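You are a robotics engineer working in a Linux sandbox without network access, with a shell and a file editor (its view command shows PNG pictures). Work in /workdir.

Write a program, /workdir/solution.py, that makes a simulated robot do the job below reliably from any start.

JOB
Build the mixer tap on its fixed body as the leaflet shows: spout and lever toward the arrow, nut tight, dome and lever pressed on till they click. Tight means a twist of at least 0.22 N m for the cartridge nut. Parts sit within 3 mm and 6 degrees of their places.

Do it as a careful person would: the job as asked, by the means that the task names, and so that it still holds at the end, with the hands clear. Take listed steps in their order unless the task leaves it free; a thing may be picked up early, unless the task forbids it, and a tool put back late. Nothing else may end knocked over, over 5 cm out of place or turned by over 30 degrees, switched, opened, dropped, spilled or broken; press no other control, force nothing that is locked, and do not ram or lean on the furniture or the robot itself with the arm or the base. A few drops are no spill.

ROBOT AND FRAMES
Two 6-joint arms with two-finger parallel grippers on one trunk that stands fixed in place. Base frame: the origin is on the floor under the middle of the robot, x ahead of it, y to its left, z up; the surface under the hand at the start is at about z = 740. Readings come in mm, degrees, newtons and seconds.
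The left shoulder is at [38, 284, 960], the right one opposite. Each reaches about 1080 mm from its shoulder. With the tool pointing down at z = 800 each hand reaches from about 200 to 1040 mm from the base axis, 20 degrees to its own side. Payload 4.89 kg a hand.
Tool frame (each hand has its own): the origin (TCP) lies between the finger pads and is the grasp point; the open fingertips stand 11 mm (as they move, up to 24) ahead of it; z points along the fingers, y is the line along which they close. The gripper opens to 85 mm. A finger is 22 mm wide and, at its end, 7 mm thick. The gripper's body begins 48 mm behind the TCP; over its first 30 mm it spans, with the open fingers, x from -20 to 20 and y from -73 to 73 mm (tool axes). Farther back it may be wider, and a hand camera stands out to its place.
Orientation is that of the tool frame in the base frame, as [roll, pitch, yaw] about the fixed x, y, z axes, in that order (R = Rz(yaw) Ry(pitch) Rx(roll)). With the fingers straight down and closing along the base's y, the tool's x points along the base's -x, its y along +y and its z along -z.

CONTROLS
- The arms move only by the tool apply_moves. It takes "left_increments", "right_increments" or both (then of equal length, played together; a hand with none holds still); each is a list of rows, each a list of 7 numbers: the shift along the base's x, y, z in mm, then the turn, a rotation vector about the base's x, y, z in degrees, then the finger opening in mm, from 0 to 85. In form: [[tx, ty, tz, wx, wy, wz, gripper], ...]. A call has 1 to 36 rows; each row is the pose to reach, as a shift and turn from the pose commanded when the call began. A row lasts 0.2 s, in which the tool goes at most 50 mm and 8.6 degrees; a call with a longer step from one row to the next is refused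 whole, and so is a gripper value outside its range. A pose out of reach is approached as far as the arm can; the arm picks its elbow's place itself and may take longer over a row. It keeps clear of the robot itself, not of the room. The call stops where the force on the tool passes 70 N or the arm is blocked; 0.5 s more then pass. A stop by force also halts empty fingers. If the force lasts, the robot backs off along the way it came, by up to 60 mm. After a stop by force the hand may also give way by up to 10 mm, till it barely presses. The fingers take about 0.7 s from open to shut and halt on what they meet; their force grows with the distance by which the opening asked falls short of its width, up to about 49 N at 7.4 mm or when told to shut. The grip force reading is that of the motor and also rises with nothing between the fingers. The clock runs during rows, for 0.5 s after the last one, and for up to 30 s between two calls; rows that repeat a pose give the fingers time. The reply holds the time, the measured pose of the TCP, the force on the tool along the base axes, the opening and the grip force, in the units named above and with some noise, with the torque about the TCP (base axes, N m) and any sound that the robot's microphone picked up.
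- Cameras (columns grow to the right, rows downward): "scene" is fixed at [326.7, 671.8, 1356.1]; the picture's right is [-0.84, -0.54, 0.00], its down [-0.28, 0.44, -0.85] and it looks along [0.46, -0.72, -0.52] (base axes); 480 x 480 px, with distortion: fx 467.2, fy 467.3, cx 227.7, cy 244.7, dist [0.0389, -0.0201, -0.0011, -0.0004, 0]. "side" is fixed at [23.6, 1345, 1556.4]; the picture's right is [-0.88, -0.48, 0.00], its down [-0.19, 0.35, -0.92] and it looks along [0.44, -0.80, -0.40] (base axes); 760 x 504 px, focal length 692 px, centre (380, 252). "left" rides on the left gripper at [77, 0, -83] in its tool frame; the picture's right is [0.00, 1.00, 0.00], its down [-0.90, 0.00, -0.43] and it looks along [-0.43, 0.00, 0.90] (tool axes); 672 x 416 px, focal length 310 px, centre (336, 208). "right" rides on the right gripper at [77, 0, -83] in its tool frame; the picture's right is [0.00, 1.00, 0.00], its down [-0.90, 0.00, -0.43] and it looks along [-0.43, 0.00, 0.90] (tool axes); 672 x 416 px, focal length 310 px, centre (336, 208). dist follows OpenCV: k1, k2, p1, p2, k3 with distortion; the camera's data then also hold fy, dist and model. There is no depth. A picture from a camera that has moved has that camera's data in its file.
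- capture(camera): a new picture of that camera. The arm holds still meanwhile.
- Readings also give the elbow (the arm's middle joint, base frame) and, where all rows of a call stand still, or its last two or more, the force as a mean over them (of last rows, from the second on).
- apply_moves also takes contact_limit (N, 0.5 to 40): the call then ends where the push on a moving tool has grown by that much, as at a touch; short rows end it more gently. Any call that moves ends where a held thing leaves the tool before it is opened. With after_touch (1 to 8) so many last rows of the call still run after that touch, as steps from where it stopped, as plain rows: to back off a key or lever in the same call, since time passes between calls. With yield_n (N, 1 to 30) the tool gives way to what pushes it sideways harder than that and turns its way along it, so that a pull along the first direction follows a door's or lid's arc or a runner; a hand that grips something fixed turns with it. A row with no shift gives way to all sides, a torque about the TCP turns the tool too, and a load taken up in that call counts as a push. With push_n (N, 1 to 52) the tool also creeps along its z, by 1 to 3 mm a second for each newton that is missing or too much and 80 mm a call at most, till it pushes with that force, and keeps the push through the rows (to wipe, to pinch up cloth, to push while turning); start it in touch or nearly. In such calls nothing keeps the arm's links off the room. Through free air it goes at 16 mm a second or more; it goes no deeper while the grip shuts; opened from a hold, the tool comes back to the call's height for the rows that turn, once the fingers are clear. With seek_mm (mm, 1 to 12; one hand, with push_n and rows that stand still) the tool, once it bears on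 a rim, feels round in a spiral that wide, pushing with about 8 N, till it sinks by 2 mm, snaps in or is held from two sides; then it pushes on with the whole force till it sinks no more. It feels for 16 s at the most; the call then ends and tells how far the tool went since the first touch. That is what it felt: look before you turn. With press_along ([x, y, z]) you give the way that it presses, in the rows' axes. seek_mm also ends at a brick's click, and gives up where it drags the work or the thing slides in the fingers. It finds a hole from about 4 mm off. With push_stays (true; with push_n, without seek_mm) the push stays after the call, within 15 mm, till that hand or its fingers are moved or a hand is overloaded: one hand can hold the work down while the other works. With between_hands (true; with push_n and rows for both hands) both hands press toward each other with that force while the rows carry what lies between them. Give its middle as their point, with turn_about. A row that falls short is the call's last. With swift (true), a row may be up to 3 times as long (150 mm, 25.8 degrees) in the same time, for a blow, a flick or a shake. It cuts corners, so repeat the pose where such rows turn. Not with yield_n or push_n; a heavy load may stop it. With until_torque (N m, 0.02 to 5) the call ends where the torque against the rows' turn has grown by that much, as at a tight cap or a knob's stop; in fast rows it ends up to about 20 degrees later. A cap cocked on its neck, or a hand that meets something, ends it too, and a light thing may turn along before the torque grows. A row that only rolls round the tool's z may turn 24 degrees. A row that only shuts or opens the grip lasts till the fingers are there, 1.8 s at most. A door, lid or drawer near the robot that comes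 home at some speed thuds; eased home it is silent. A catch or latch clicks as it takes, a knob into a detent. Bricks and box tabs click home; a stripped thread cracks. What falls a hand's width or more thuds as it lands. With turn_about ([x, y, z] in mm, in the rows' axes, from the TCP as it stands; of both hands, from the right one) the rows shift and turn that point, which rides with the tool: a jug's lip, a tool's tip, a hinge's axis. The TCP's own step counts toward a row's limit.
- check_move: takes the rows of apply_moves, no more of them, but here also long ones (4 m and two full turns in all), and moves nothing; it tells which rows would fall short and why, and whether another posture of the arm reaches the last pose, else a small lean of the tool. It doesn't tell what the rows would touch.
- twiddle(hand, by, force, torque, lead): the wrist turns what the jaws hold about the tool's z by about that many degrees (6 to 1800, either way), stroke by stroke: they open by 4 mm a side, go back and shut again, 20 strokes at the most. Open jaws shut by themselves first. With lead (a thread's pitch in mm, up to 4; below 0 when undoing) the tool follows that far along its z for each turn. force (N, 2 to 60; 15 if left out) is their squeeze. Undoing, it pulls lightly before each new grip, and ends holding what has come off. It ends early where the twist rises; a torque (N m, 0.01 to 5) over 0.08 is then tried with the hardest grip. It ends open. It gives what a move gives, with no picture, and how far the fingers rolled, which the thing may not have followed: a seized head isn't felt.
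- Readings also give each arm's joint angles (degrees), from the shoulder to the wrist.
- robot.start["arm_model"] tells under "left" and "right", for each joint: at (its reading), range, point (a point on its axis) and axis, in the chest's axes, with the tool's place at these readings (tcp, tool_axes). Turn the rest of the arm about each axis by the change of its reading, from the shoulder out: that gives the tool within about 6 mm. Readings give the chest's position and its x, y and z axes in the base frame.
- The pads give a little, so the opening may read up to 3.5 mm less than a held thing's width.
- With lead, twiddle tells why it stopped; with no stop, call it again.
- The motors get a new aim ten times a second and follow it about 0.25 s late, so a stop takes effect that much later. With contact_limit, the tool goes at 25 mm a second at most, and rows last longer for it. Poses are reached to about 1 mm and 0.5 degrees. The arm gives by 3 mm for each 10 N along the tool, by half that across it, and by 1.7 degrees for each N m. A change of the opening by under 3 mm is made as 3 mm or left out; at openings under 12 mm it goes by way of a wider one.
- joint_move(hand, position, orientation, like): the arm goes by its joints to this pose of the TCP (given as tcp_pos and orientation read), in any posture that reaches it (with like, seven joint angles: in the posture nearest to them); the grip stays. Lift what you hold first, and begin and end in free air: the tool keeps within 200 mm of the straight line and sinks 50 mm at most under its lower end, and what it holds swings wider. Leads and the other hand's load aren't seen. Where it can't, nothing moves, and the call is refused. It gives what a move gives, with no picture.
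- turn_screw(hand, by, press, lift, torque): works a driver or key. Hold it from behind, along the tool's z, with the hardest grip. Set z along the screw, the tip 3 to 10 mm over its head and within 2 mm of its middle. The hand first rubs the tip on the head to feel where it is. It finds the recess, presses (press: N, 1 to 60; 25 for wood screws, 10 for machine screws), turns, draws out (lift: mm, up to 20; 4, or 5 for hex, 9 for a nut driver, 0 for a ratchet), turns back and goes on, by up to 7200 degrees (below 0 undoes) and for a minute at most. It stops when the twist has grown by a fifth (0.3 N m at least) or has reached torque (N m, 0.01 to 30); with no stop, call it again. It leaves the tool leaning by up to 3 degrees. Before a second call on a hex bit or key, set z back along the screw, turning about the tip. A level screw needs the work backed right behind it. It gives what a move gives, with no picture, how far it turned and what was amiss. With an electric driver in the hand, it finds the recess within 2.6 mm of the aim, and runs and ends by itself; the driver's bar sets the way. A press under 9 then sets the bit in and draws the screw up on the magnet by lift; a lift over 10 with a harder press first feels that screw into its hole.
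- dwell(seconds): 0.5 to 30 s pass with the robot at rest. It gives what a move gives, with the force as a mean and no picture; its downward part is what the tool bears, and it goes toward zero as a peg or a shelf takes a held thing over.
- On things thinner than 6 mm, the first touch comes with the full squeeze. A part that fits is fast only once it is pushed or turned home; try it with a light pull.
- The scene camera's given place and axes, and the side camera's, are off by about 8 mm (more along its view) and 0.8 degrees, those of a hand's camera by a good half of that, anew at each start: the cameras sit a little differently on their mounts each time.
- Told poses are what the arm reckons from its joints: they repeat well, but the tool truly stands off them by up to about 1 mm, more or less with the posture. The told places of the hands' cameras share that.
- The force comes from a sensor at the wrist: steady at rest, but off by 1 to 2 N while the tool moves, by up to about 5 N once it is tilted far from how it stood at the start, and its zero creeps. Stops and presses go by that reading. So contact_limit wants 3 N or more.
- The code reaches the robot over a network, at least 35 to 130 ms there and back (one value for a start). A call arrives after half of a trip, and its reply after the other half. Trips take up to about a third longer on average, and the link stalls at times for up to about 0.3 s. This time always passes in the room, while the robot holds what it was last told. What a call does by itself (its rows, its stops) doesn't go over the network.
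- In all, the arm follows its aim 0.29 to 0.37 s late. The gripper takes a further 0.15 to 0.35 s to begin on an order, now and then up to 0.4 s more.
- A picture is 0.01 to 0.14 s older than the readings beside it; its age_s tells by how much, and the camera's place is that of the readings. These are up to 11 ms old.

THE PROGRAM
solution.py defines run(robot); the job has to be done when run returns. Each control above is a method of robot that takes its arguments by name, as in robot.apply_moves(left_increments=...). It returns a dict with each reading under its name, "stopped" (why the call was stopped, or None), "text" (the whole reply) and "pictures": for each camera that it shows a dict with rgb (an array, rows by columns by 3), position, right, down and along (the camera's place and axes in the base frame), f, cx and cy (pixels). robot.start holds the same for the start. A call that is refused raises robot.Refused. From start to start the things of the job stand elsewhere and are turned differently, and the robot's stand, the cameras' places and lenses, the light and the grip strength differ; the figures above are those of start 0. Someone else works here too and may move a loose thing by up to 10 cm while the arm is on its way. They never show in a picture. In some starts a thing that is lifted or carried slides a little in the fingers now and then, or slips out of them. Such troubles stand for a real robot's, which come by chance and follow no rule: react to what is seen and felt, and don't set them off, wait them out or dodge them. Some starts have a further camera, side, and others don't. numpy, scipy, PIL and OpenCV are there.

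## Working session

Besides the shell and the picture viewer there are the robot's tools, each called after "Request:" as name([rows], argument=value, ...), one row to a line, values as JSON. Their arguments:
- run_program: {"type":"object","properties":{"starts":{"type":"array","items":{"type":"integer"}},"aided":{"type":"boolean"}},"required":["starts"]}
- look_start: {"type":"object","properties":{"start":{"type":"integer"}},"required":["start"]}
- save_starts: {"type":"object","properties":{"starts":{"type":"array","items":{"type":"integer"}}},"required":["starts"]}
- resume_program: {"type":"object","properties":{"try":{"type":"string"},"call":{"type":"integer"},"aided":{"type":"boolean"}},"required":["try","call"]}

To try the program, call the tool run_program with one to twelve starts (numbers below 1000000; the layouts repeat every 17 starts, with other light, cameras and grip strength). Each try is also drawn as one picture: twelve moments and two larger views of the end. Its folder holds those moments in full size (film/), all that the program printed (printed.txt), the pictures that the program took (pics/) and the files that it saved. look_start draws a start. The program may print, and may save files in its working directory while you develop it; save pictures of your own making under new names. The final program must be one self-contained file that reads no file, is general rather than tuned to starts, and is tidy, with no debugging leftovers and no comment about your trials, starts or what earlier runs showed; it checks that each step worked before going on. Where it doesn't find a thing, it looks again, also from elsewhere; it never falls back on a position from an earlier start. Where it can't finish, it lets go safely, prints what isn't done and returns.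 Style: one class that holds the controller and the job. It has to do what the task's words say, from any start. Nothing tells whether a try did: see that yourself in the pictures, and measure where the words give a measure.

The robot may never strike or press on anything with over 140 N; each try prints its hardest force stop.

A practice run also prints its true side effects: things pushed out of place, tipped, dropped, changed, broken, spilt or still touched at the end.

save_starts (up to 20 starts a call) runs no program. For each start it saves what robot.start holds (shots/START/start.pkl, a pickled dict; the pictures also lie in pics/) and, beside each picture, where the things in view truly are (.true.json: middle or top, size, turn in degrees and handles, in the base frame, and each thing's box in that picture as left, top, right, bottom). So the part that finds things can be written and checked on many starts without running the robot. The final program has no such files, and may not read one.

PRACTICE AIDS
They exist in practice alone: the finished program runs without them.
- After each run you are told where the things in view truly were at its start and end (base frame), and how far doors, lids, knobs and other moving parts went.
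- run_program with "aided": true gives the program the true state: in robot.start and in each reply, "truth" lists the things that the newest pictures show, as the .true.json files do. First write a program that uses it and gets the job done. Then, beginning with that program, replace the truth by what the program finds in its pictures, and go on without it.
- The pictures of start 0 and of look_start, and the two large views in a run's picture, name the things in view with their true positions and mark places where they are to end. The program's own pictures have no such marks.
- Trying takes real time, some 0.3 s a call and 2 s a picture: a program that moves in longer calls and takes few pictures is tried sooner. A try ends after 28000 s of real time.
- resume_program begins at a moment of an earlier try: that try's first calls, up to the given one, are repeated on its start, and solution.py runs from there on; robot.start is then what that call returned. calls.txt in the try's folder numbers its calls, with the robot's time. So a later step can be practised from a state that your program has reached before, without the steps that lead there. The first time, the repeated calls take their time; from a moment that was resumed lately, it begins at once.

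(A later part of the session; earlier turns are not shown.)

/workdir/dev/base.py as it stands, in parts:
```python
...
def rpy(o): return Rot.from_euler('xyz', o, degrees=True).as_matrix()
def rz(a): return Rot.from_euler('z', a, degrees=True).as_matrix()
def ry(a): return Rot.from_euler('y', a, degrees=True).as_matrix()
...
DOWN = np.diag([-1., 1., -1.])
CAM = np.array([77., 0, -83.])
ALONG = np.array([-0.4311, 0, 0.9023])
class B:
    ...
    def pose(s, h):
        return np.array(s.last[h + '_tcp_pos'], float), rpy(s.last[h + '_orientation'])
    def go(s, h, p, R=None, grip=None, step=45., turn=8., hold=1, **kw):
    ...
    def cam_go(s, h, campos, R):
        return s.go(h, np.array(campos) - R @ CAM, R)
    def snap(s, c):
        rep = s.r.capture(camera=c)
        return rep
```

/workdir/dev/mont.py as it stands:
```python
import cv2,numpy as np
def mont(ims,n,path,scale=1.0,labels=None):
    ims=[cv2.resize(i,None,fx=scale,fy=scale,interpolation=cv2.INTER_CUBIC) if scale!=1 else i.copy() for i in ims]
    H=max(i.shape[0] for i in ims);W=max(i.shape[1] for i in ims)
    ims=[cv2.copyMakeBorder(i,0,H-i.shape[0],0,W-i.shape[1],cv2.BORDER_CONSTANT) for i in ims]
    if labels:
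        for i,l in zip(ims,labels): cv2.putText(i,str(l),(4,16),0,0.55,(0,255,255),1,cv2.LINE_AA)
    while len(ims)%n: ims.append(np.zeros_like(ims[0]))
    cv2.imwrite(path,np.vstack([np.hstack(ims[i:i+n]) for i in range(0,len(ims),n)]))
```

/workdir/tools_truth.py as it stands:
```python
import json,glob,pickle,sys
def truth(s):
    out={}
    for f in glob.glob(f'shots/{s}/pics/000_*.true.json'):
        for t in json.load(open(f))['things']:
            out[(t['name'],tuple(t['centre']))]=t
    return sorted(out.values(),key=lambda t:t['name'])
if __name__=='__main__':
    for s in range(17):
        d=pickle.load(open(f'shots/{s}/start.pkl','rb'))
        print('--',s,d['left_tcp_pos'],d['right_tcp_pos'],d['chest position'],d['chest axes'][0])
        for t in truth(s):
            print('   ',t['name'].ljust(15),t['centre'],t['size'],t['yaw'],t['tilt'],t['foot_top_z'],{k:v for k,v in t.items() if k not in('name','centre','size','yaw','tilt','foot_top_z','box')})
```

View /tmp/a.png

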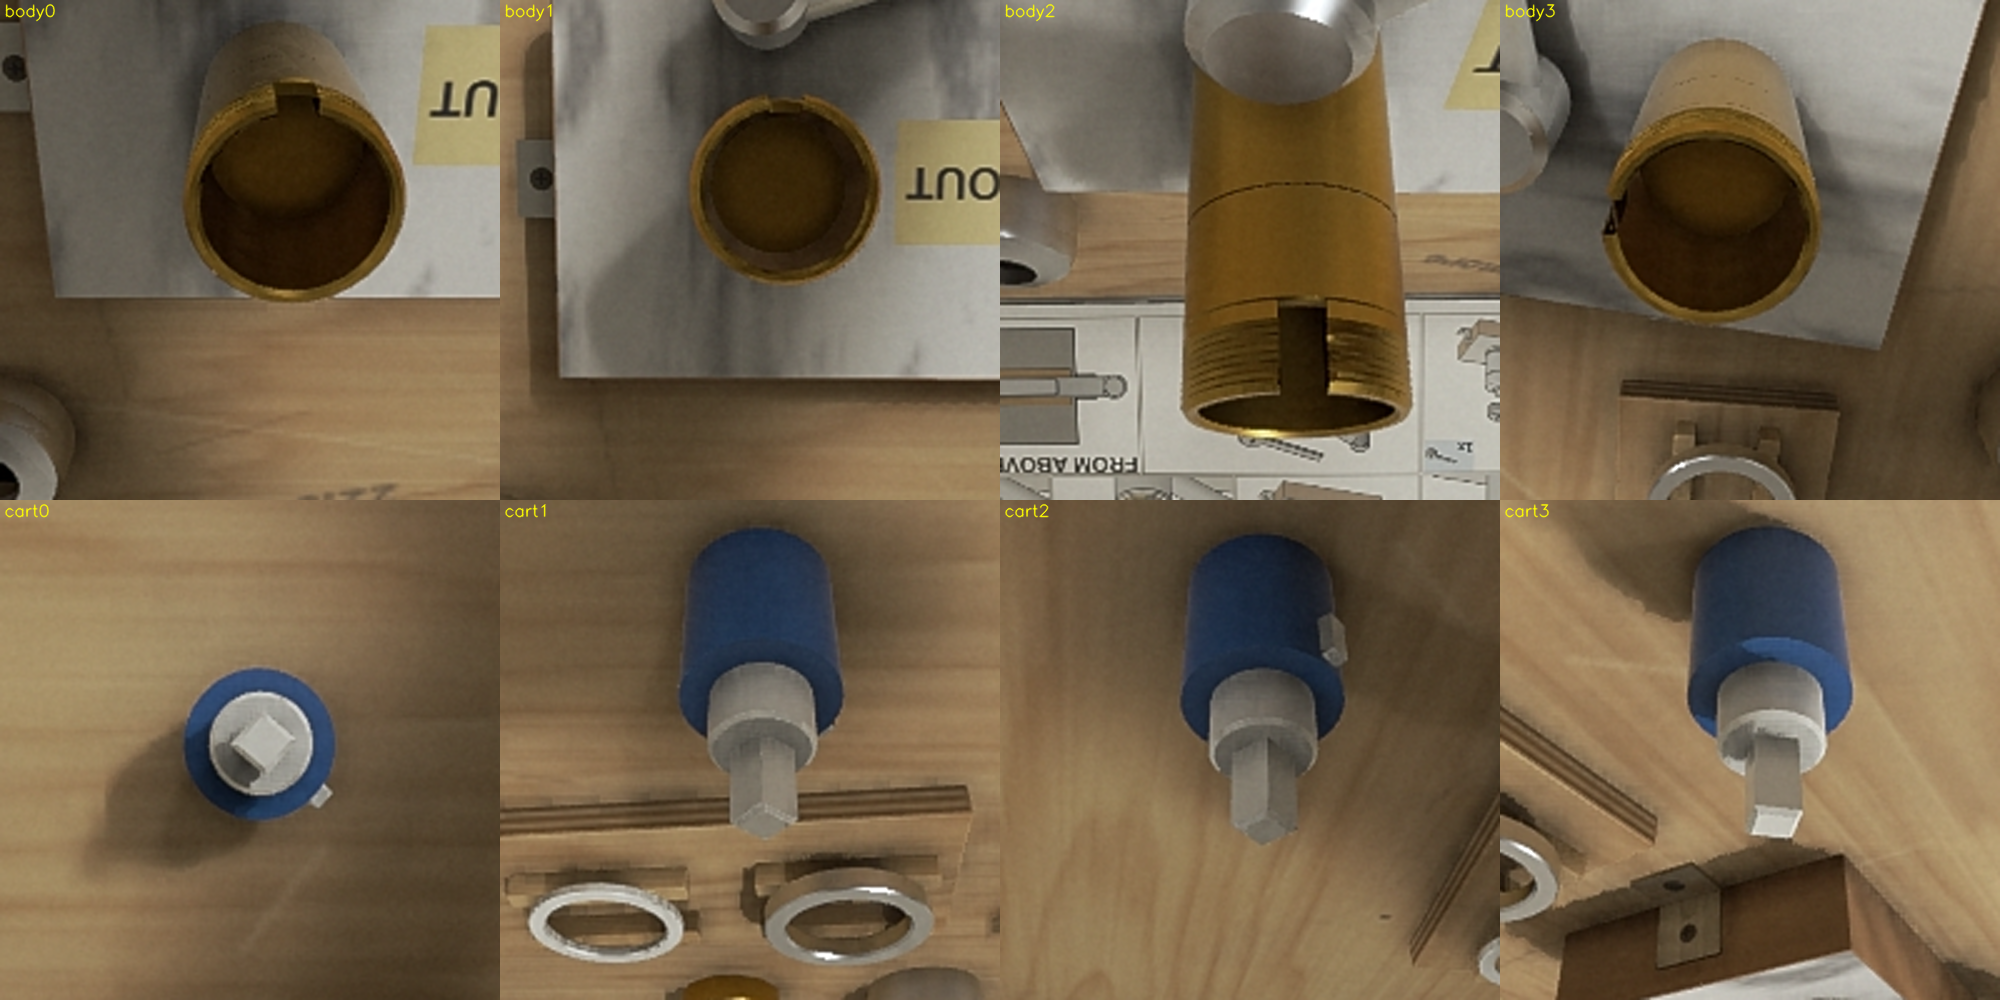

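View /tmp/b.png

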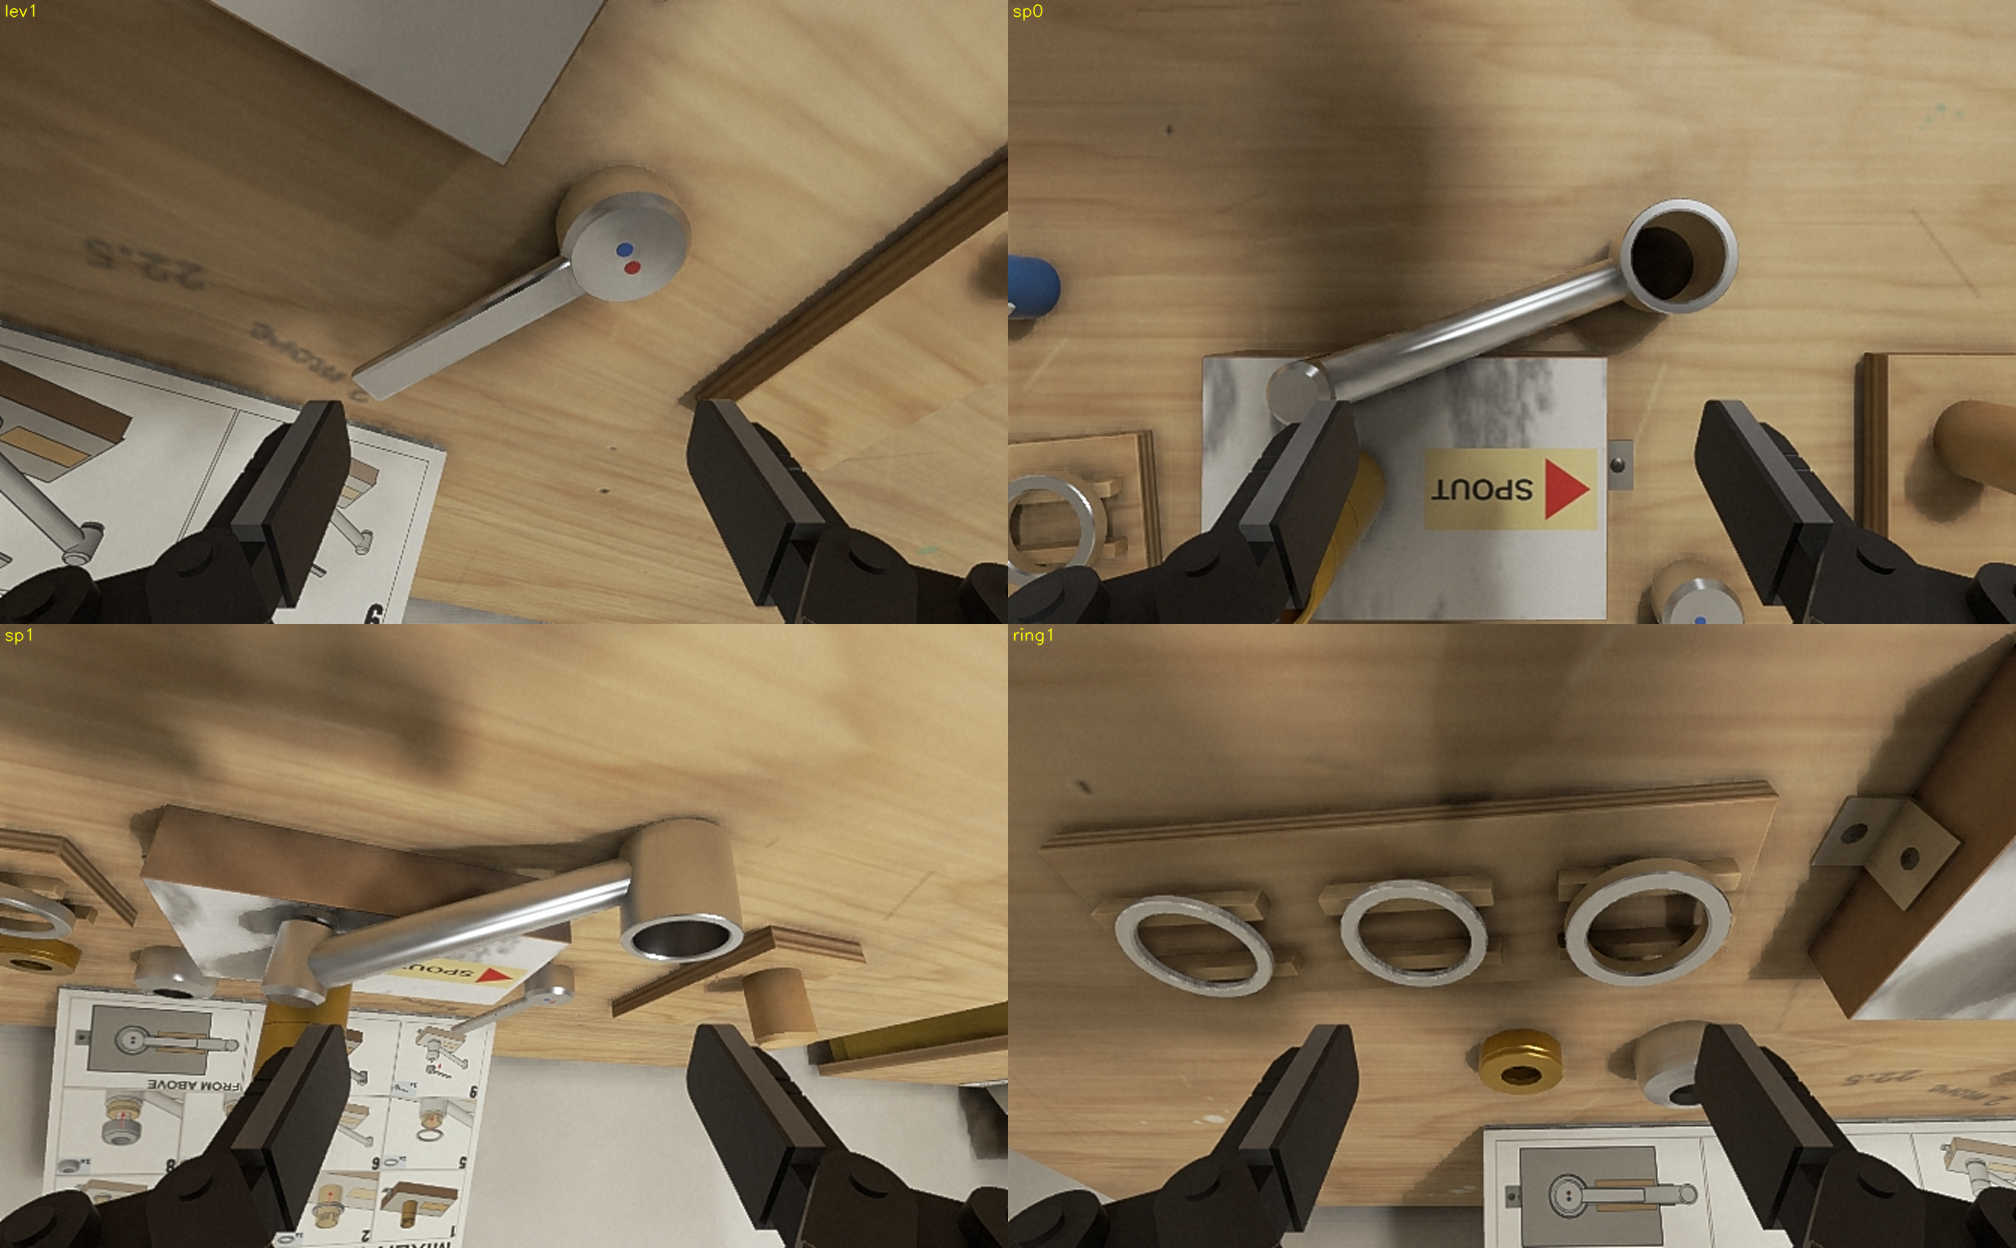

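```bash
cd /workdir && python3 -c "
import pickle,numpy as np,sys
sys.path.insert(0,'dev')
from base import *
for s in range(17):
    d=pickle.load(open(f'shots/{s}/start.pkl','rb'))
    o=[]
    for h in('left','right'):
        p=d['pictures'][h];R=rpy(d[h+'_orientation']);t=np.array(d[h+'_tcp_pos'])
        o.append((np.round(R.T@(p['position']-t),1).tolist(),np.round(R.T@p['along'],3).tolist(),p['f'],p['cx'],p['cy'],p.get('dist'),p['rgb'].shape[:2],d[h+'_orientation']))
    print(s,list(d['pictures']),d['pictures']['scene']['position'],o[0]);print('     ',o[1], d['arm_model']['left']['point'][0])
"

```

```text
0 ['scene', 'right', 'left', 'side'] [ 326.7  671.8 1356.1] ([77.3, 0.7, -82.7], [-0.431, 0.001, 0.902], 310.2, 336.0, 208.0, None, (416, 672), [180.0, 0.0, 179.9])
      ([76.8, 0.1, -83.0], [-0.431, 0.001, 0.903], 310.2, 336.0, 208.0, None, (416, 672), [-179.8, 0.1, -180.0]) [60.0, 420.0, 0.0]
1 ['scene', 'right', 'left', 'side'] [ 789.  -473.  1556.8] ([77.1, -0.8, -82.8], [-0.431, -0.001, 0.902], 310.2, 336.0, 208.0, None, (416, 672), [180.0, 0.0, 180.0])
      ([76.7, 0.5, -82.8], [-0.431, -0.001, 0.902], 310.2, 336.0, 208.0, None, (416, 672), [-180.0, 0.1, 180.0]) [60.0, 420.0, 0.0]
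2 ['scene', 'right', 'left', 'side'] [-210.1 1629.4 2138.5] ([77.8, 0.1, -82.6], [-0.43, -0.0, 0.903], 310.2, 336.0, 208.0, None, (416, 672), [-180.0, -0.1, -180.0])
      ([76.4, 0.1, -82.6], [-0.43, 0.0, 0.903], 310.2, 336.0, 208.0, None, (416, 672), [180.0, 0.0, 180.0]) [60.0, 420.0, 0.0]
3 ['scene', 'right', 'left', 'side'] [ 464.3  525.7 1577.3] ([75.9, 0.8, -82.3], [-0.429, 0.001, 0.904], 310.2, 336.0, 208.0, None, (416, 672), [-179.9, 0.1, 179.9])
      ([77.3, -0.6, -82.8], [-0.43, -0.0, 0.903], 310.2, 336.0, 208.0, None, (416, 672), [-180.0, -0.1, 179.9]) [60.0, 420.0, 0.0]
4 ['scene', 'right', 'left', 'side'] [ 582.8  712.5 1616. ] ([77.1, 1.4, -82.8], [-0.43, -0.001, 0.903], 310.2, 336.0, 208.0, None, (416, 672), [-180.0, 0.0, 180.0])
      ([76.5, -0.7, -82.9], [-0.431, -0.001, 0.902], 310.2, 336.0, 208.0, None, (416, 672), [-180.0, -0.1, -180.0]) [60.0, 420.0, 0.0]
5 ['scene', 'right', 'left', 'side'] [ 543.4 -613.1 1464.3] ([77.1, 1.2, -82.5], [-0.432, 0.0, 0.902], 310.2, 336.0, 208.0, None, (416, 672), [-180.0, 0.0, 179.9])
      ([76.6, -0.3, -82.8], [-0.432, 0.0, 0.902], 310.2, 336.0, 208.0, None, (416, 672), [180.0, 0.0, 179.9]) [60.0, 420.0, 0.0]
6 ['scene', 'right', 'left', 'side'] [ 475.2 -636.9 1453.2] ([77.6, -0.5, -82.4], [-0.43, -0.003, 0.903], 310.2, 336.0, 208.0, None, (416, 672), [-180.0, 0.1, -180.0])
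      ([76.4, 0.2, -82.7], [-0.431, -0.002, 0.902], 310.2, 336.0, 208.0, None, (416, 672), [-180.0, -0.1, 180.0]) [60.0, 420.0, 0.0]
7 ['scene', 'right', 'left', 'side'] [1091.3  543.1 1626.3] ([77.6, 0.4, -82.6], [-0.43, -0.002, 0.903], 310.2, 336.0, 208.0, None, (416, 672), [179.8, 0.2, 179.9])
      ([76.3, 0.3, -82.5], [-0.431, -0.001, 0.902], 310.2, 336.0, 208.0, None, (416, 672), [-180.0, 0.0, 180.0]) [60.0, 420.0, 0.0]
8 ['scene', 'right', 'left', 'side'] [ 198.8 1013.3 1578.8] ([76.3, 0.6, -82.8], [-0.431, -0.001, 0.902], 310.2, 336.0, 208.0, None, (416, 672), [-180.0, 0.0, 180.0])
      ([76.8, -0.4, -82.7], [-0.43, -0.001, 0.903], 310.2, 336.0, 208.0, None, (416, 672), [-180.0, 0.0, 180.0]) [60.0, 420.0, 0.0]
9 ['scene', 'right', 'left', 'side'] [ 434.4  658.6 1614.2] ([76.7, 0.9, -82.7], [-0.43, 0.0, 0.903], 310.2, 336.0, 208.0, None, (416, 672), [-180.0, 0.0, 180.0])
      ([76.8, -0.1, -83.0], [-0.43, 0.0, 0.903], 310.2, 336.0, 208.0, None, (416, 672), [179.9, 0.0, -180.0]) [60.0, 420.0, 0.0]
10 ['scene', 'right', 'left', 'side'] [-410.1 1887.5 2135.8] ([76.9, 0.3, -82.2], [-0.431, 0.001, 0.902], 310.2, 336.0, 208.0, None, (416, 672), [180.0, 0.0, 179.9])
      ([77.2, -0.5, -82.7], [-0.43, 0.001, 0.903], 310.2, 336.0, 208.0, None, (416, 672), [-180.0, 0.1, 179.9]) [60.0, 420.0, 0.0]
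11 ['scene', 'right', 'left', 'side'] [ 437.6 -573.8 1487.6] ([77.4, 0.5, -82.5], [-0.432, 0.001, 0.902], 310.2, 336.0, 208.0, None, (416, 672), [180.0, 0.0, 180.0])
      ([76.6, -0.1, -82.9], [-0.432, 0.001, 0.902], 310.2, 336.0, 208.0, None, (416, 672), [-179.9, 0.0, 179.9]) [60.0, 420.0, 0.0]
12 ['scene', 'right', 'left', 'side'] [ 888.5 -440.7 1581. ] ([77.0, -1.0, -83.0], [-0.43, 0.0, 0.903], 310.2, 336.0, 208.0, None, (416, 672), [-179.9, 0.0, 180.0])
      ([77.1, 0.5, -82.9], [-0.431, -0.001, 0.903], 310.2, 336.0, 208.0, None, (416, 672), [179.9, 0.0, -179.9]) [60.0, 420.0, 0.0]
13 ['scene', 'right', 'left', 'side'] [ 169.  1029.7 1851.2] ([77.9, 0.0, -82.5], [-0.431, -0.003, 0.902], 310.2, 336.0, 208.0, None, (416, 672), [180.0, 0.0, -180.0])
      ([76.2, 0.5, -82.4], [-0.43, -0.003, 0.903], 310.2, 336.0, 208.0, None, (416, 672), [179.9, 0.0, 180.0]) [60.0, 420.0, 0.0]
14 ['scene', 'right', 'left', 'side'] [ 444.5 1042.  1773.3] ([76.0, 0.3, -82.6], [-0.431, 0.001, 0.902], 310.2, 336.0, 208.0, None, (416, 672), [180.0, 0.0, -180.0])
      ([77.1, -0.1, -82.9], [-0.431, 0.0, 0.902], 310.2, 336.0, 208.0, None, (416, 672), [180.0, -0.1, 180.0]) [60.0, 420.0, 0.0]
15 ['scene', 'right', 'left', 'side'] [ 320.9 1131.7 1709. ] ([77.8, 0.2, -82.4], [-0.43, -0.0, 0.903], 310.2, 336.0, 208.0, None, (416, 672), [-180.0, 0.0, 179.9])
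      ([76.1, -0.1, -82.9], [-0.43, 0.0, 0.903], 310.2, 336.0, 208.0, None, (416, 672), [-180.0, 0.0, 179.9]) [60.0, 420.0, 0.0]
16 ['scene', 'right', 'left', 'side'] [ 273.   958.2 1412.2] ([75.7, -0.1, -82.5], [-0.429, -0.002, 0.903], 310.2, 336.0, 208.0, None, (416, 672), [-180.0, 0.0, 180.0])
      ([77.2, -0.4, -82.6], [-0.43, -0.002, 0.903], 310.2, 336.0, 208.0, None, (416, 672), [179.9, 0.0, -180.0]) [60.0, 420.0, 0.0]
```

Request:
save_starts(starts=[17,18,19,20,21,22,23,24,25,26,27,28,29,30,31,32,33])

```text
shots/17: start.pkl, pics/000_scene.true.json, pics/000_right.true.json, pics/000_left.true.json, pics/000_side.true.json
shots/18: start.pkl, pics/000_scene.true.json, pics/000_right.true.json, pics/000_left.true.json, pics/000_side.true.json
shots/19: start.pkl, pics/000_scene.true.json, pics/000_right.true.json, pics/000_left.true.json, pics/000_side.true.json
shots/20: start.pkl, pics/000_scene.true.json, pics/000_right.true.json, pics/000_left.true.json, pics/000_side.true.json
shots/21: start.pkl, pics/000_scene.true.json, pics/000_right.true.json, pics/000_left.true.json, pics/000_side.true.json
shots/22: start.pkl, pics/000_scene.true.json, pics/000_right.true.json, pics/000_left.true.json, pics/000_side.true.json
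shots/23: start.pkl, pics/000_scene.true.json, pics/000_right.true.json, pics/000_left.true.json, pics/000_side.true.json
shots/24: start.pkl, pics/000_scene.true.json, pics/000_right.true.json, pics/000_left.true.json, pics/000_side.true.json
shots/25: start.pkl, pics/000_scene.true.json, pics/000_right.true.json, pics/000_left.true.json, pics/000_side.true.json
shots/26: start.pkl, pics/000_scene.true.json, pics/000_right.true.json, pics/000_left.true.json, pics/000_side.true.json
shots/27: start.pkl, pics/000_scene.true.json, pics/000_right.true.json, pics/000_left.true.json, pics/000_side.true.json
shots/28: start.pkl, pics/000_scene.true.json, pics/000_right.true.json, pics/000_left.true.json, pics/000_side.true.json
shots/29: start.pkl, pics/000_scene.true.json, pics/000_right.true.json, pics/000_left.true.json, pics/000_side.true.json
shots/30: start.pkl, pics/000_scene.true.json, pics/000_right.true.json, pics/000_left.true.json, pics/000_side.true.json
shots/31: start.pkl, pics/000_scene.true.json, pics/000_right.true.json, pics/000_left.true.json, pics/000_side.true.json
shots/32: start.pkl, pics/000_scene.true.json, pics/000_right.true.json, pics/000_left.true.json, pics/000_side.true.json
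shots/33: start.pkl, pics/000_scene.true.json, pics/000_right.true.json, pics/000_left.true.json, pics/000_side.true.json
```

```bash
cd /workdir && python3 -c "
import pickle,numpy as np,sys
sys.path.insert(0,'dev')
from base import *
from mont import *
from tools_truth import truth
for s in (0,17,1,18,16,33):
    print(s,[(t['name'][:6],t['centre'],t['yaw']) for t in truth(s)])
for s in range(17,34):
    d=pickle.load(open(f'shots/{s}/start.pkl','rb'))
    print(s,list(d['pictures']),d['left_tcp_pos'],d['pictures']['left']['f'],d['pictures']['left'].get('dist'),d['pictures']['left']['rgb'].mean((0,1)).round())
mont([cv2.imread(f'shots/{s}/pics/000_left.png') for s in range(17,33)],4,'/tmp/a.png',0.75,list(range(17,33)))
import json
for n in ('003','006','008','010','012'):
    print(json.load(open(f'runs/002_start0/pics/{n}_left.json')))
"

```

```text
0 [('base r', [801.0, -38.0, 765.0], -85.0), ('cartri', [927.0, -81.0, 748.0], 172.0), ('dome c', [923.0, 13.0, 754.0], -92.0), ('ring r', [808.0, -123.0, 750.0], -85.0), ('slip r', [808.0, -123.0, 763.0], -85.0), ('slip r', [815.0, -208.0, 763.0], -85.0), ('spout ', [810.0, 450.0, 775.0], -90.0), ('swivel', [689.0, 205.0, 782.0], 110.0), ('tap ca', [676.0, -70.0, 775.0], 139.0), ('tap le', [888.0, 281.0, 759.0], 149.0)]
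17 [('base r', [801.0, -38.0, 765.0], -85.0), ('cartri', [927.0, -81.0, 748.0], 172.0), ('dome c', [923.0, 13.0, 754.0], -92.0), ('ring r', [808.0, -123.0, 750.0], -85.0), ('slip r', [808.0, -123.0, 763.0], -85.0), ('slip r', [815.0, -208.0, 763.0], -85.0), ('swivel', [689.0, 205.0, 782.0], 110.0), ('tap ca', [676.0, -70.0, 775.0], 139.0), ('tap le', [888.0, 281.0, 759.0], 149.0)]
1 [('base r', [571.0, 41.0, 765.0], -111.0), ('cartri', [786.0, -84.0, 748.0], -174.0), ('dome c', [793.0, 89.0, 754.0], 25.0), ('ring r', [541.0, -39.0, 750.0], -111.0), ('slip r', [541.0, -39.0, 763.0], -111.0), ('slip r', [511.0, -118.0, 763.0], -111.0), ('spout ', [710.0, 550.0, 775.0], -90.0), ('swivel', [588.0, 330.0, 787.0], -177.0), ('tap ca', [693.0, 64.0, 775.0], 72.0), ('tap le', [827.0, 290.0, 759.0], 6.0)]
18 [('base r', [571.0, 41.0, 765.0], -111.0), ('cartri', [786.0, -84.0, 748.0], -174.0), ('dome c', [793.0, 89.0, 754.0], 25.0), ('ring r', [541.0, -39.0, 750.0], -111.0), ('slip r', [541.0, -39.0, 763.0], -111.0), ('slip r', [511.0, -118.0, 763.0], -111.0), ('spout ', [710.0, 550.0, 775.0], -90.0), ('swivel', [588.0, 330.0, 787.0], -177.0), ('tap ca', [693.0, 64.0, 775.0], 72.0), ('tap le', [827.0, 290.0, 759.0], 6.0)]
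16 [('base r', [654.0, 27.0, 765.0], -79.0), ('cartri', [818.0, 58.0, 748.0], 125.0), ('dome c', [885.0, -170.0, 754.0], -22.0), ('ring r', [671.0, -56.0, 750.0], -79.0), ('slip r', [671.0, -56.0, 763.0], -79.0), ('slip r', [688.0, -139.0, 763.0], -79.0), ('swivel', [777.0, 572.0, 774.0], 85.0), ('tap ca', [692.0, 177.0, 775.0], -159.0), ('tap le', [893.0, 358.0, 759.0], 58.0)]
33 [('base r', [654.0, 27.0, 765.0], -79.0), ('cartri', [818.0, 58.0, 748.0], 125.0), ('dome c', [885.0, -170.0, 754.0], -22.0), ('ring r', [671.0, -56.0, 750.0], -79.0), ('slip r', [671.0, -56.0, 763.0], -79.0), ('slip r', [688.0, -140.0, 763.0], -79.0), ('swivel', [778.0, 571.0, 774.0], 85.0), ('tap ca', [692.0, 177.0, 775.0], -159.0), ('tap le', [893.0, 357.0, 759.0], 58.0)]
17 ['scene', 'right', 'left', 'side'] [514.8, 221.9, 1050.8] 310.2 None [138. 116.  85.]
18 ['scene', 'right', 'left', 'side'] [591.7, 367.8, 1124.8] 310.2 None [134. 120.  89.]
19 ['scene', 'right', 'left', 'side'] [522.7, 202.4, 1083.1] 310.2 None [121.  99.  71.]
20 ['scene', 'right', 'left', 'side'] [599.0, 214.1, 1083.2] 310.2 None [148. 128.  97.]
21 ['scene', 'right', 'left', 'side'] [634.7, 410.1, 1127.6] 310.2 None [139. 121.  92.]
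22 ['scene', 'right', 'left', 'side'] [513.3, 226.4, 1072.1] 310.2 None [122. 105.  79.]
23 ['scene', 'right', 'left', 'side'] [593.3, 206.9, 1139.0] 310.2 None [128. 109.  79.]
24 ['scene', 'right', 'left', 'side'] [586.6, 243.6, 1079.9] 310.2 None [162. 139. 104.]
25 ['scene', 'right', 'left', 'side'] [620.5, 196.2, 1053.2] 310.2 None [158. 139. 110.]
26 ['scene', 'right', 'left', 'side'] [605.6, 253.2, 1113.0] 310.2 None [144. 117.  87.]
27 ['scene', 'right', 'left', 'side'] [554.2, 217.5, 1078.6] 310.2 None [151. 125.  88.]
28 ['scene', 'right', 'left', 'side'] [565.3, 298.7, 1132.0] 310.2 None [122. 105.  77.]
29 ['scene', 'right', 'left', 'side'] [502.9, 247.3, 1127.0] 310.2 None [126. 109.  82.]
30 ['scene', 'right', 'left', 'side'] [586.7, 290.8, 1092.3] 310.2 None [166. 142. 104.]
31 ['scene', 'right', 'left', 'side'] [531.2, 178.8, 1070.6] 310.2 None [135. 110.  82.]
32 ['scene', 'right', 'left', 'side'] [555.1, 289.8, 1040.0] 310.2 None [150. 126.  88.]
33 ['scene', 'right', 'left', 'side'] [638.6, 337.0, 1086.1] 310.2 None [133. 113.  84.]
{'position': [849.0, 251.1, 1059.9], 'right': [-0.0006, 1.0, -0.0015], 'down': [0.2522, 0.0016, 0.9677], 'along': [0.9677, 0.0002, -0.2522], 'f': 310.2, 'cx': 336.0, 'cy': 208.0, 'age_s': 0.019}
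{'position': [850.2, 50.4, 1059.6], 'right': [-0.0005, 1.0, 0.0028], 'down': [0.2465, -0.0026, 0.9691], 'along': [0.9691, 0.0012, -0.2465], 'f': 310.2, 'cx': 336.0, 'cy': 208.0, 'age_s': 0.016}
{'position': [849.4, 50.6, 979.5], 'right': [0.0002, 1.0, 0.0028], 'down': [0.249, -0.0028, 0.9685], 'along': [0.9685, 0.0005, -0.249], 'f': 310.2, 'cx': 336.0, 'cy': 208.0, 'age_s': 0.024}
{'position': [850.0, 251.0, 980.1], 'right': [0.0001, 1.0, 0.0029], 'down': [0.249, -0.0028, 0.9684], 'along': [0.9684, 0.0007, -0.249], 'f': 310.2, 'cx': 336.0, 'cy': 208.0, 'age_s': 0.021}
{'position': [849.2, 150.6, 979.9], 'right': [0.0022, 1.0, -0.003], 'down': [0.2567, 0.0024, 0.9665], 'along': [0.9665, -0.0029, -0.2566], 'f': 310.2, 'cx': 336.0, 'cy': 208.0, 'age_s': 0.028}
```

View /tmp/a.png

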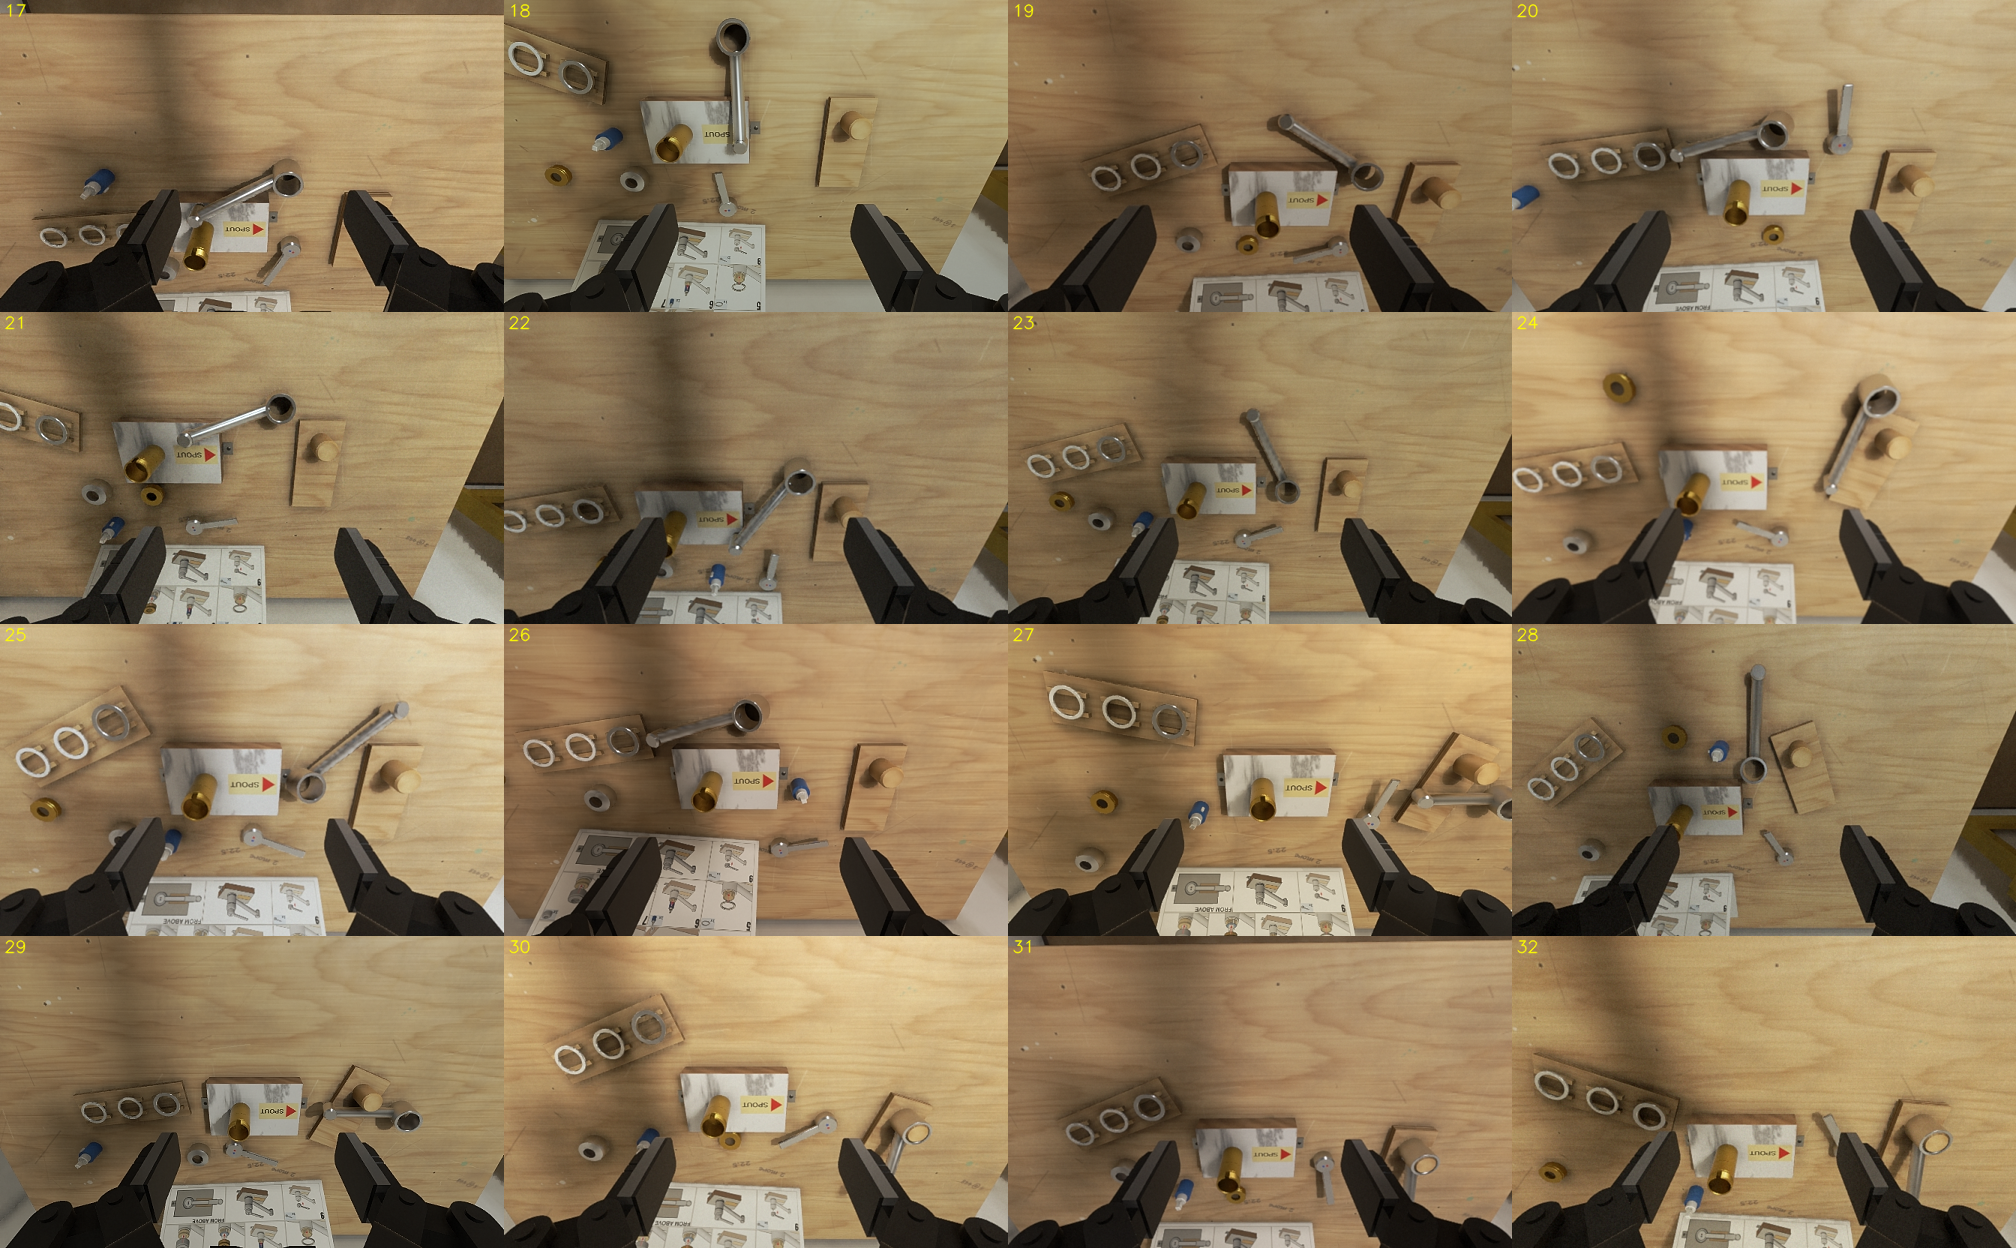

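```bash
cd /workdir && df -h . | tail -1; cat dev/base.py > solution.py; cat >> solution.py <<'E'

def run(robot):
    b = B(robot)
    out = {}
    def rec(name, h):
        rep = b.snap(h)
        pic = dict(rep['pictures'][h]); pic['tcp'] = b.pose(h); pic['truth'] = rep.get('truth')
        pic['lpose'] = b.pose('left'); pic['w'] = b.last['left_gripper_width']
        out[name] = pic
        p, R = b.pose(h)
        print(name, b.last['stopped'], p, b.last[h + '_orientation'], np.round(R.T @ (pic['position'] - p), 2), np.round(R.T @ pic['along'], 4), b.last[h + '_joint angles'])
    def view(name, tgt, yaw, tilt, dist, h='left', safe=900):
        R = rz(yaw) @ ry(-tilt) @ DOWN
        p = np.array(tgt) - R @ ALONG * dist - R @ CAM
        p0, _ = b.pose(h)
        if p0[2] < safe: b.go(h, [p0[0], p0[1], safe])
        b.go(h, [p[0], p[1], max(p[2], safe)], R)
        if p[2] < safe: b.go(h, p, R)
        rec(name, h)
    # gripper from the side
    b.go('left', [600, 100, 960], DOWN)
    R = rz(90) @ ry(-55) @ DOWN
    b.cam_go('right', [600, -200, 1050], R)
    rec('g_side', 'right')
    b.go('left', [600, 100, 960], rz(-90) @ DOWN)
    for g in (85, 60, 45, 20):
        b.go('left', [600, 100, 960], grip=g, hold=6)
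        rec(f'g_front{g}', 'right')
        rec(f'g_own{g}', 'left')
    b.go('left', [600, 100, 960], DOWN, grip=85, hold=6)
    b.go('right', [564, -250, 1050], DOWN)
    b.go('right', [450, -450, 1100])
    body = np.array([787, 115, 800.])
    k = 0
    for yaw, tilt, dist in ((0, 0, 280), (-60, 0, 280), (-120, 0, 280), (-120, 0, 220), (-90, -20, 280), (0, -20, 280), (0, 15, 280), (0, 0, 220), (60, 0, 280), (90, 0, 220), (120, 0, 280), (0, 0, 350)):
        view(f'cal{k}', body, yaw, tilt, dist); k += 1
    c = np.array([676, -70, 780.])
    view('cart0', c, 0, -25.5, 165); view('cart1', c, -100, 45, 160); view('cart2', c, -20, 45, 160)
    c = np.array([801, -38, 765.])
    view('ring0', c, 0, 0, 135); view('ring1', c, -10, 35, 140)
    c = np.array([888, 281, 768.])
    view('lev0', c, 0, 0, 150); view('lev1', c, -110, 45, 170); view('lev2', c, -90, -20, 160)
    c = np.array([689, 205, 790.])
    view('sp0', c, 0, -25.5, 220); view('sp1', c, 20, 50, 220)
    view('body0', body + [0, 0, 30], 0, 40, 170)
    b.go('left', [600, 300, 950], DOWN); b.go('left', [450, 450, 1050], DOWN)
    c = np.array([927, -81, 750.])
    view('nut0', c, 0, 0, 135, 'right'); view('nut1', c, 60, 35, 140, 'right'); view('nut2', c, 90, -20, 150, 'right')
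    c = np.array([923, 13, 760.])
    view('dome0', c, 30, 0, 140, 'right'); view('dome1', c, 70, 25, 140, 'right')
    c = np.array([808, -123, 765.])
    view('slip0', c, 0, -25.5, 140, 'right'); view('slip1', c, 0, 40, 140, 'right')
    for k, (yaw, tilt, dist) in enumerate(((0, 0, 280), (-60, 0, 280), (60, 0, 280), (120, 0, 280), (0, -20, 280), (0, 15, 250))):
        view(f'rcal{k}', [740, -150, 760], yaw, tilt, dist, 'right')
    print(robot.check_move(right_increments=[[300, 300, 0, 0, 0, 0, 85]]))
    pickle.dump(out, open('views.pkl', 'wb'))
E
```

```text
/dev/vda        252G  1.6G   80G   2% /
```

Request:
run_program(starts=[0], aided=true)

```text
start 0: the program ran to its end; ended at 167 s after 128 calls; force stops 0; side effects: none; picture: runs/005_start0/film.png
truly, at the start (base frame, mm): base ring middle [801.0, -38.0, 765.0], turned -85.0 degrees; slip ring middle [808.0, -123.0, 763.0], turned -85.0 degrees; slip ring middle [815.0, -208.0, 763.0], turned -85.0 degrees; swivel spout middle [689.0, 205.0, 782.0], turned 110.0 degrees; tap cartridge middle [676.0, -70.0, 775.0], turned 139.0 degrees; cartridge nut middle [927.0, -81.0, 748.0], turned 172.0 degrees; dome cover middle [923.0, 13.0, 754.0], turned -92.0 degrees; tap lever middle [888.0, 281.0, 759.0], turned 149.0 degrees; ring rest middle [808.0, -123.0, 750.0], turned -85.0 degrees; spout peg middle [810.0, 450.0, 775.0], turned -90.0 degrees
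truly, at the end (base frame, mm): base ring middle [801.0, -38.0, 765.0], turned -85.0 degrees; slip ring middle [808.0, -123.0, 763.0], turned -85.0 degrees; slip ring middle [815.0, -208.0, 763.0], turned -85.0 degrees; swivel spout middle [689.0, 205.0, 782.0], turned 110.0 degrees; tap cartridge middle [676.0, -70.0, 775.0], turned 139.0 degrees; cartridge nut middle [927.0, -81.0, 748.0], turned 172.0 degrees; dome cover middle [982.0, 67.0, 754.0], turned -92.0 degrees; tap lever middle [888.0, 281.0, 759.0], turned 149.0 degrees; ring rest middle [808.0, -123.0, 750.0], turned -85.0 degrees
 9.022e-01] [11.8, 30.7, 0.0, 82.4, 113.1, 90.0, 11.8]
rcal1 None [ 718.1 -111.3  929. ] [-179.9, 0.2, 120.0] [ 7.618e+01  1.000e-02 -8.277e+01] [-4.286e-01  7.000e-04  9.035e-01] [14.6, 35.5, 0.0, 74.6, 110.1, 90.2, 74.5]
rcal2 None [ 717.9 -188.3  930. ] [179.9, 0.0, -120.0] [ 77.01  -0.67 -82.9 ] [-4.316e-01  7.000e-04  9.020e-01] [8.3, 31.6, 0.0, 80.9, 112.4, 89.9, -51.7]
rcal3 None [ 762.1 -188.1  930. ] [-179.8, -0.1, -59.9] [ 77.31  -0.41 -82.86] [-0.4316 -0.001   0.9021] [7.9, 37.0, 0.0, 72.0, 109.2, 90.0, -112.2]
rcal4 None [ 756.8 -150.   934.7] [-180.0, -19.9, 179.7] [ 76.4   -0.13 -82.95] [-0.4306  0.0012  0.9025] [9.7, 50.7, 0.0, 44.2, 75.3, 86.6, 9.5]
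rcal5 None [ 673.5 -149.2  889.4] [-180.0, 14.9, 179.7] [ 76.62  -0.1  -82.68] [-4.313e-01 -4.000e-04  9.021e-01] [13.6, 27.0, 0.0, 100.8, 142.4, 93.6, 13.5]
{'stopped': None, 'text': 'right hand would fall short: row 1 (row 1: joint 3 at its end (1 is at the shoulder); short by 115.0 mm and 0.0 degrees; no clear posture reaches the last pose from here)', 'right hand would fall short': 'row 1 (row 1: joint 3 at its end (1 is at the shoulder); short by 115.0 mm and 0.0 degrees; no clear posture reaches the last pose from here)', 'truth': [{'name': 'base ring', 'centre': [801.0, -38.0, 765.0], 'size': [57.0, 57.0, 8.0], 'yaw': -85.0, 'tilt': 0, 'foot_top_z': [761.0, 769.0]}, {'name': 'slip ring', 'centre': [808.0, -123.0, 763.0], 'size': [53.0, 53.0, 4.0], 'yaw': -85.0, 'tilt': 0, 'foot_top_z': [761.0, 765.0]}, {'name': 'slip ring', 'centre': [815.0, -208.0, 763.0], 'size': [53.0, 53.0, 4.0], 'yaw': -85.0, 'tilt': 0, 'foot_top_z': [761.0, 765.0]}, {'name': 'swivel spout', 'centre': [689.0, 205.0, 782.0], 'size': [212.0, 53.0, 94.0], 'yaw': 110.0, 'tilt': 5, 'foot_top_z': [726.0, 838.0]}, {'name': 'tap cartridge', 'centre': [676.0, -70.0, 775.0], 'size': [35.0, 38.0, 70.0], 'yaw': 139.0, 'tilt': 0, 'foot_top_z': [740.0, 810.0]}, {'name': 'cartridge nut', 'centre': [927.0, -81.0, 748.0], 'size': [48.0, 48.0, 16.0], 'yaw': 172.0, 'tilt': 0, 'foot_top_z': [740.0, 756.0]}, {'name': 'dome cover', 'centre': [982.0, 67.0, 754.0], 'size': [55.0, 55.0, 28.0], 'yaw': -92.0, 'tilt': 0, 'foot_top_z': [740.0, 768.0]}, {'name': 'tap lever', 'centre': [888.0, 281.0, 759.0], 'size': [132.0, 44.0, 39.0], 'yaw': 149.0, 'tilt': 0, 'foot_top_z': [740.0, 779.0]}, {'name': 'ring rest', 'centre': [808.0, -123.0, 750.0], 'size': [250.0, 85.0, 21.0], 'yaw': -85.0, 'tilt': 0, 'foot_top_z': [740.0, 761.0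]}], 'pictures': {}}
```

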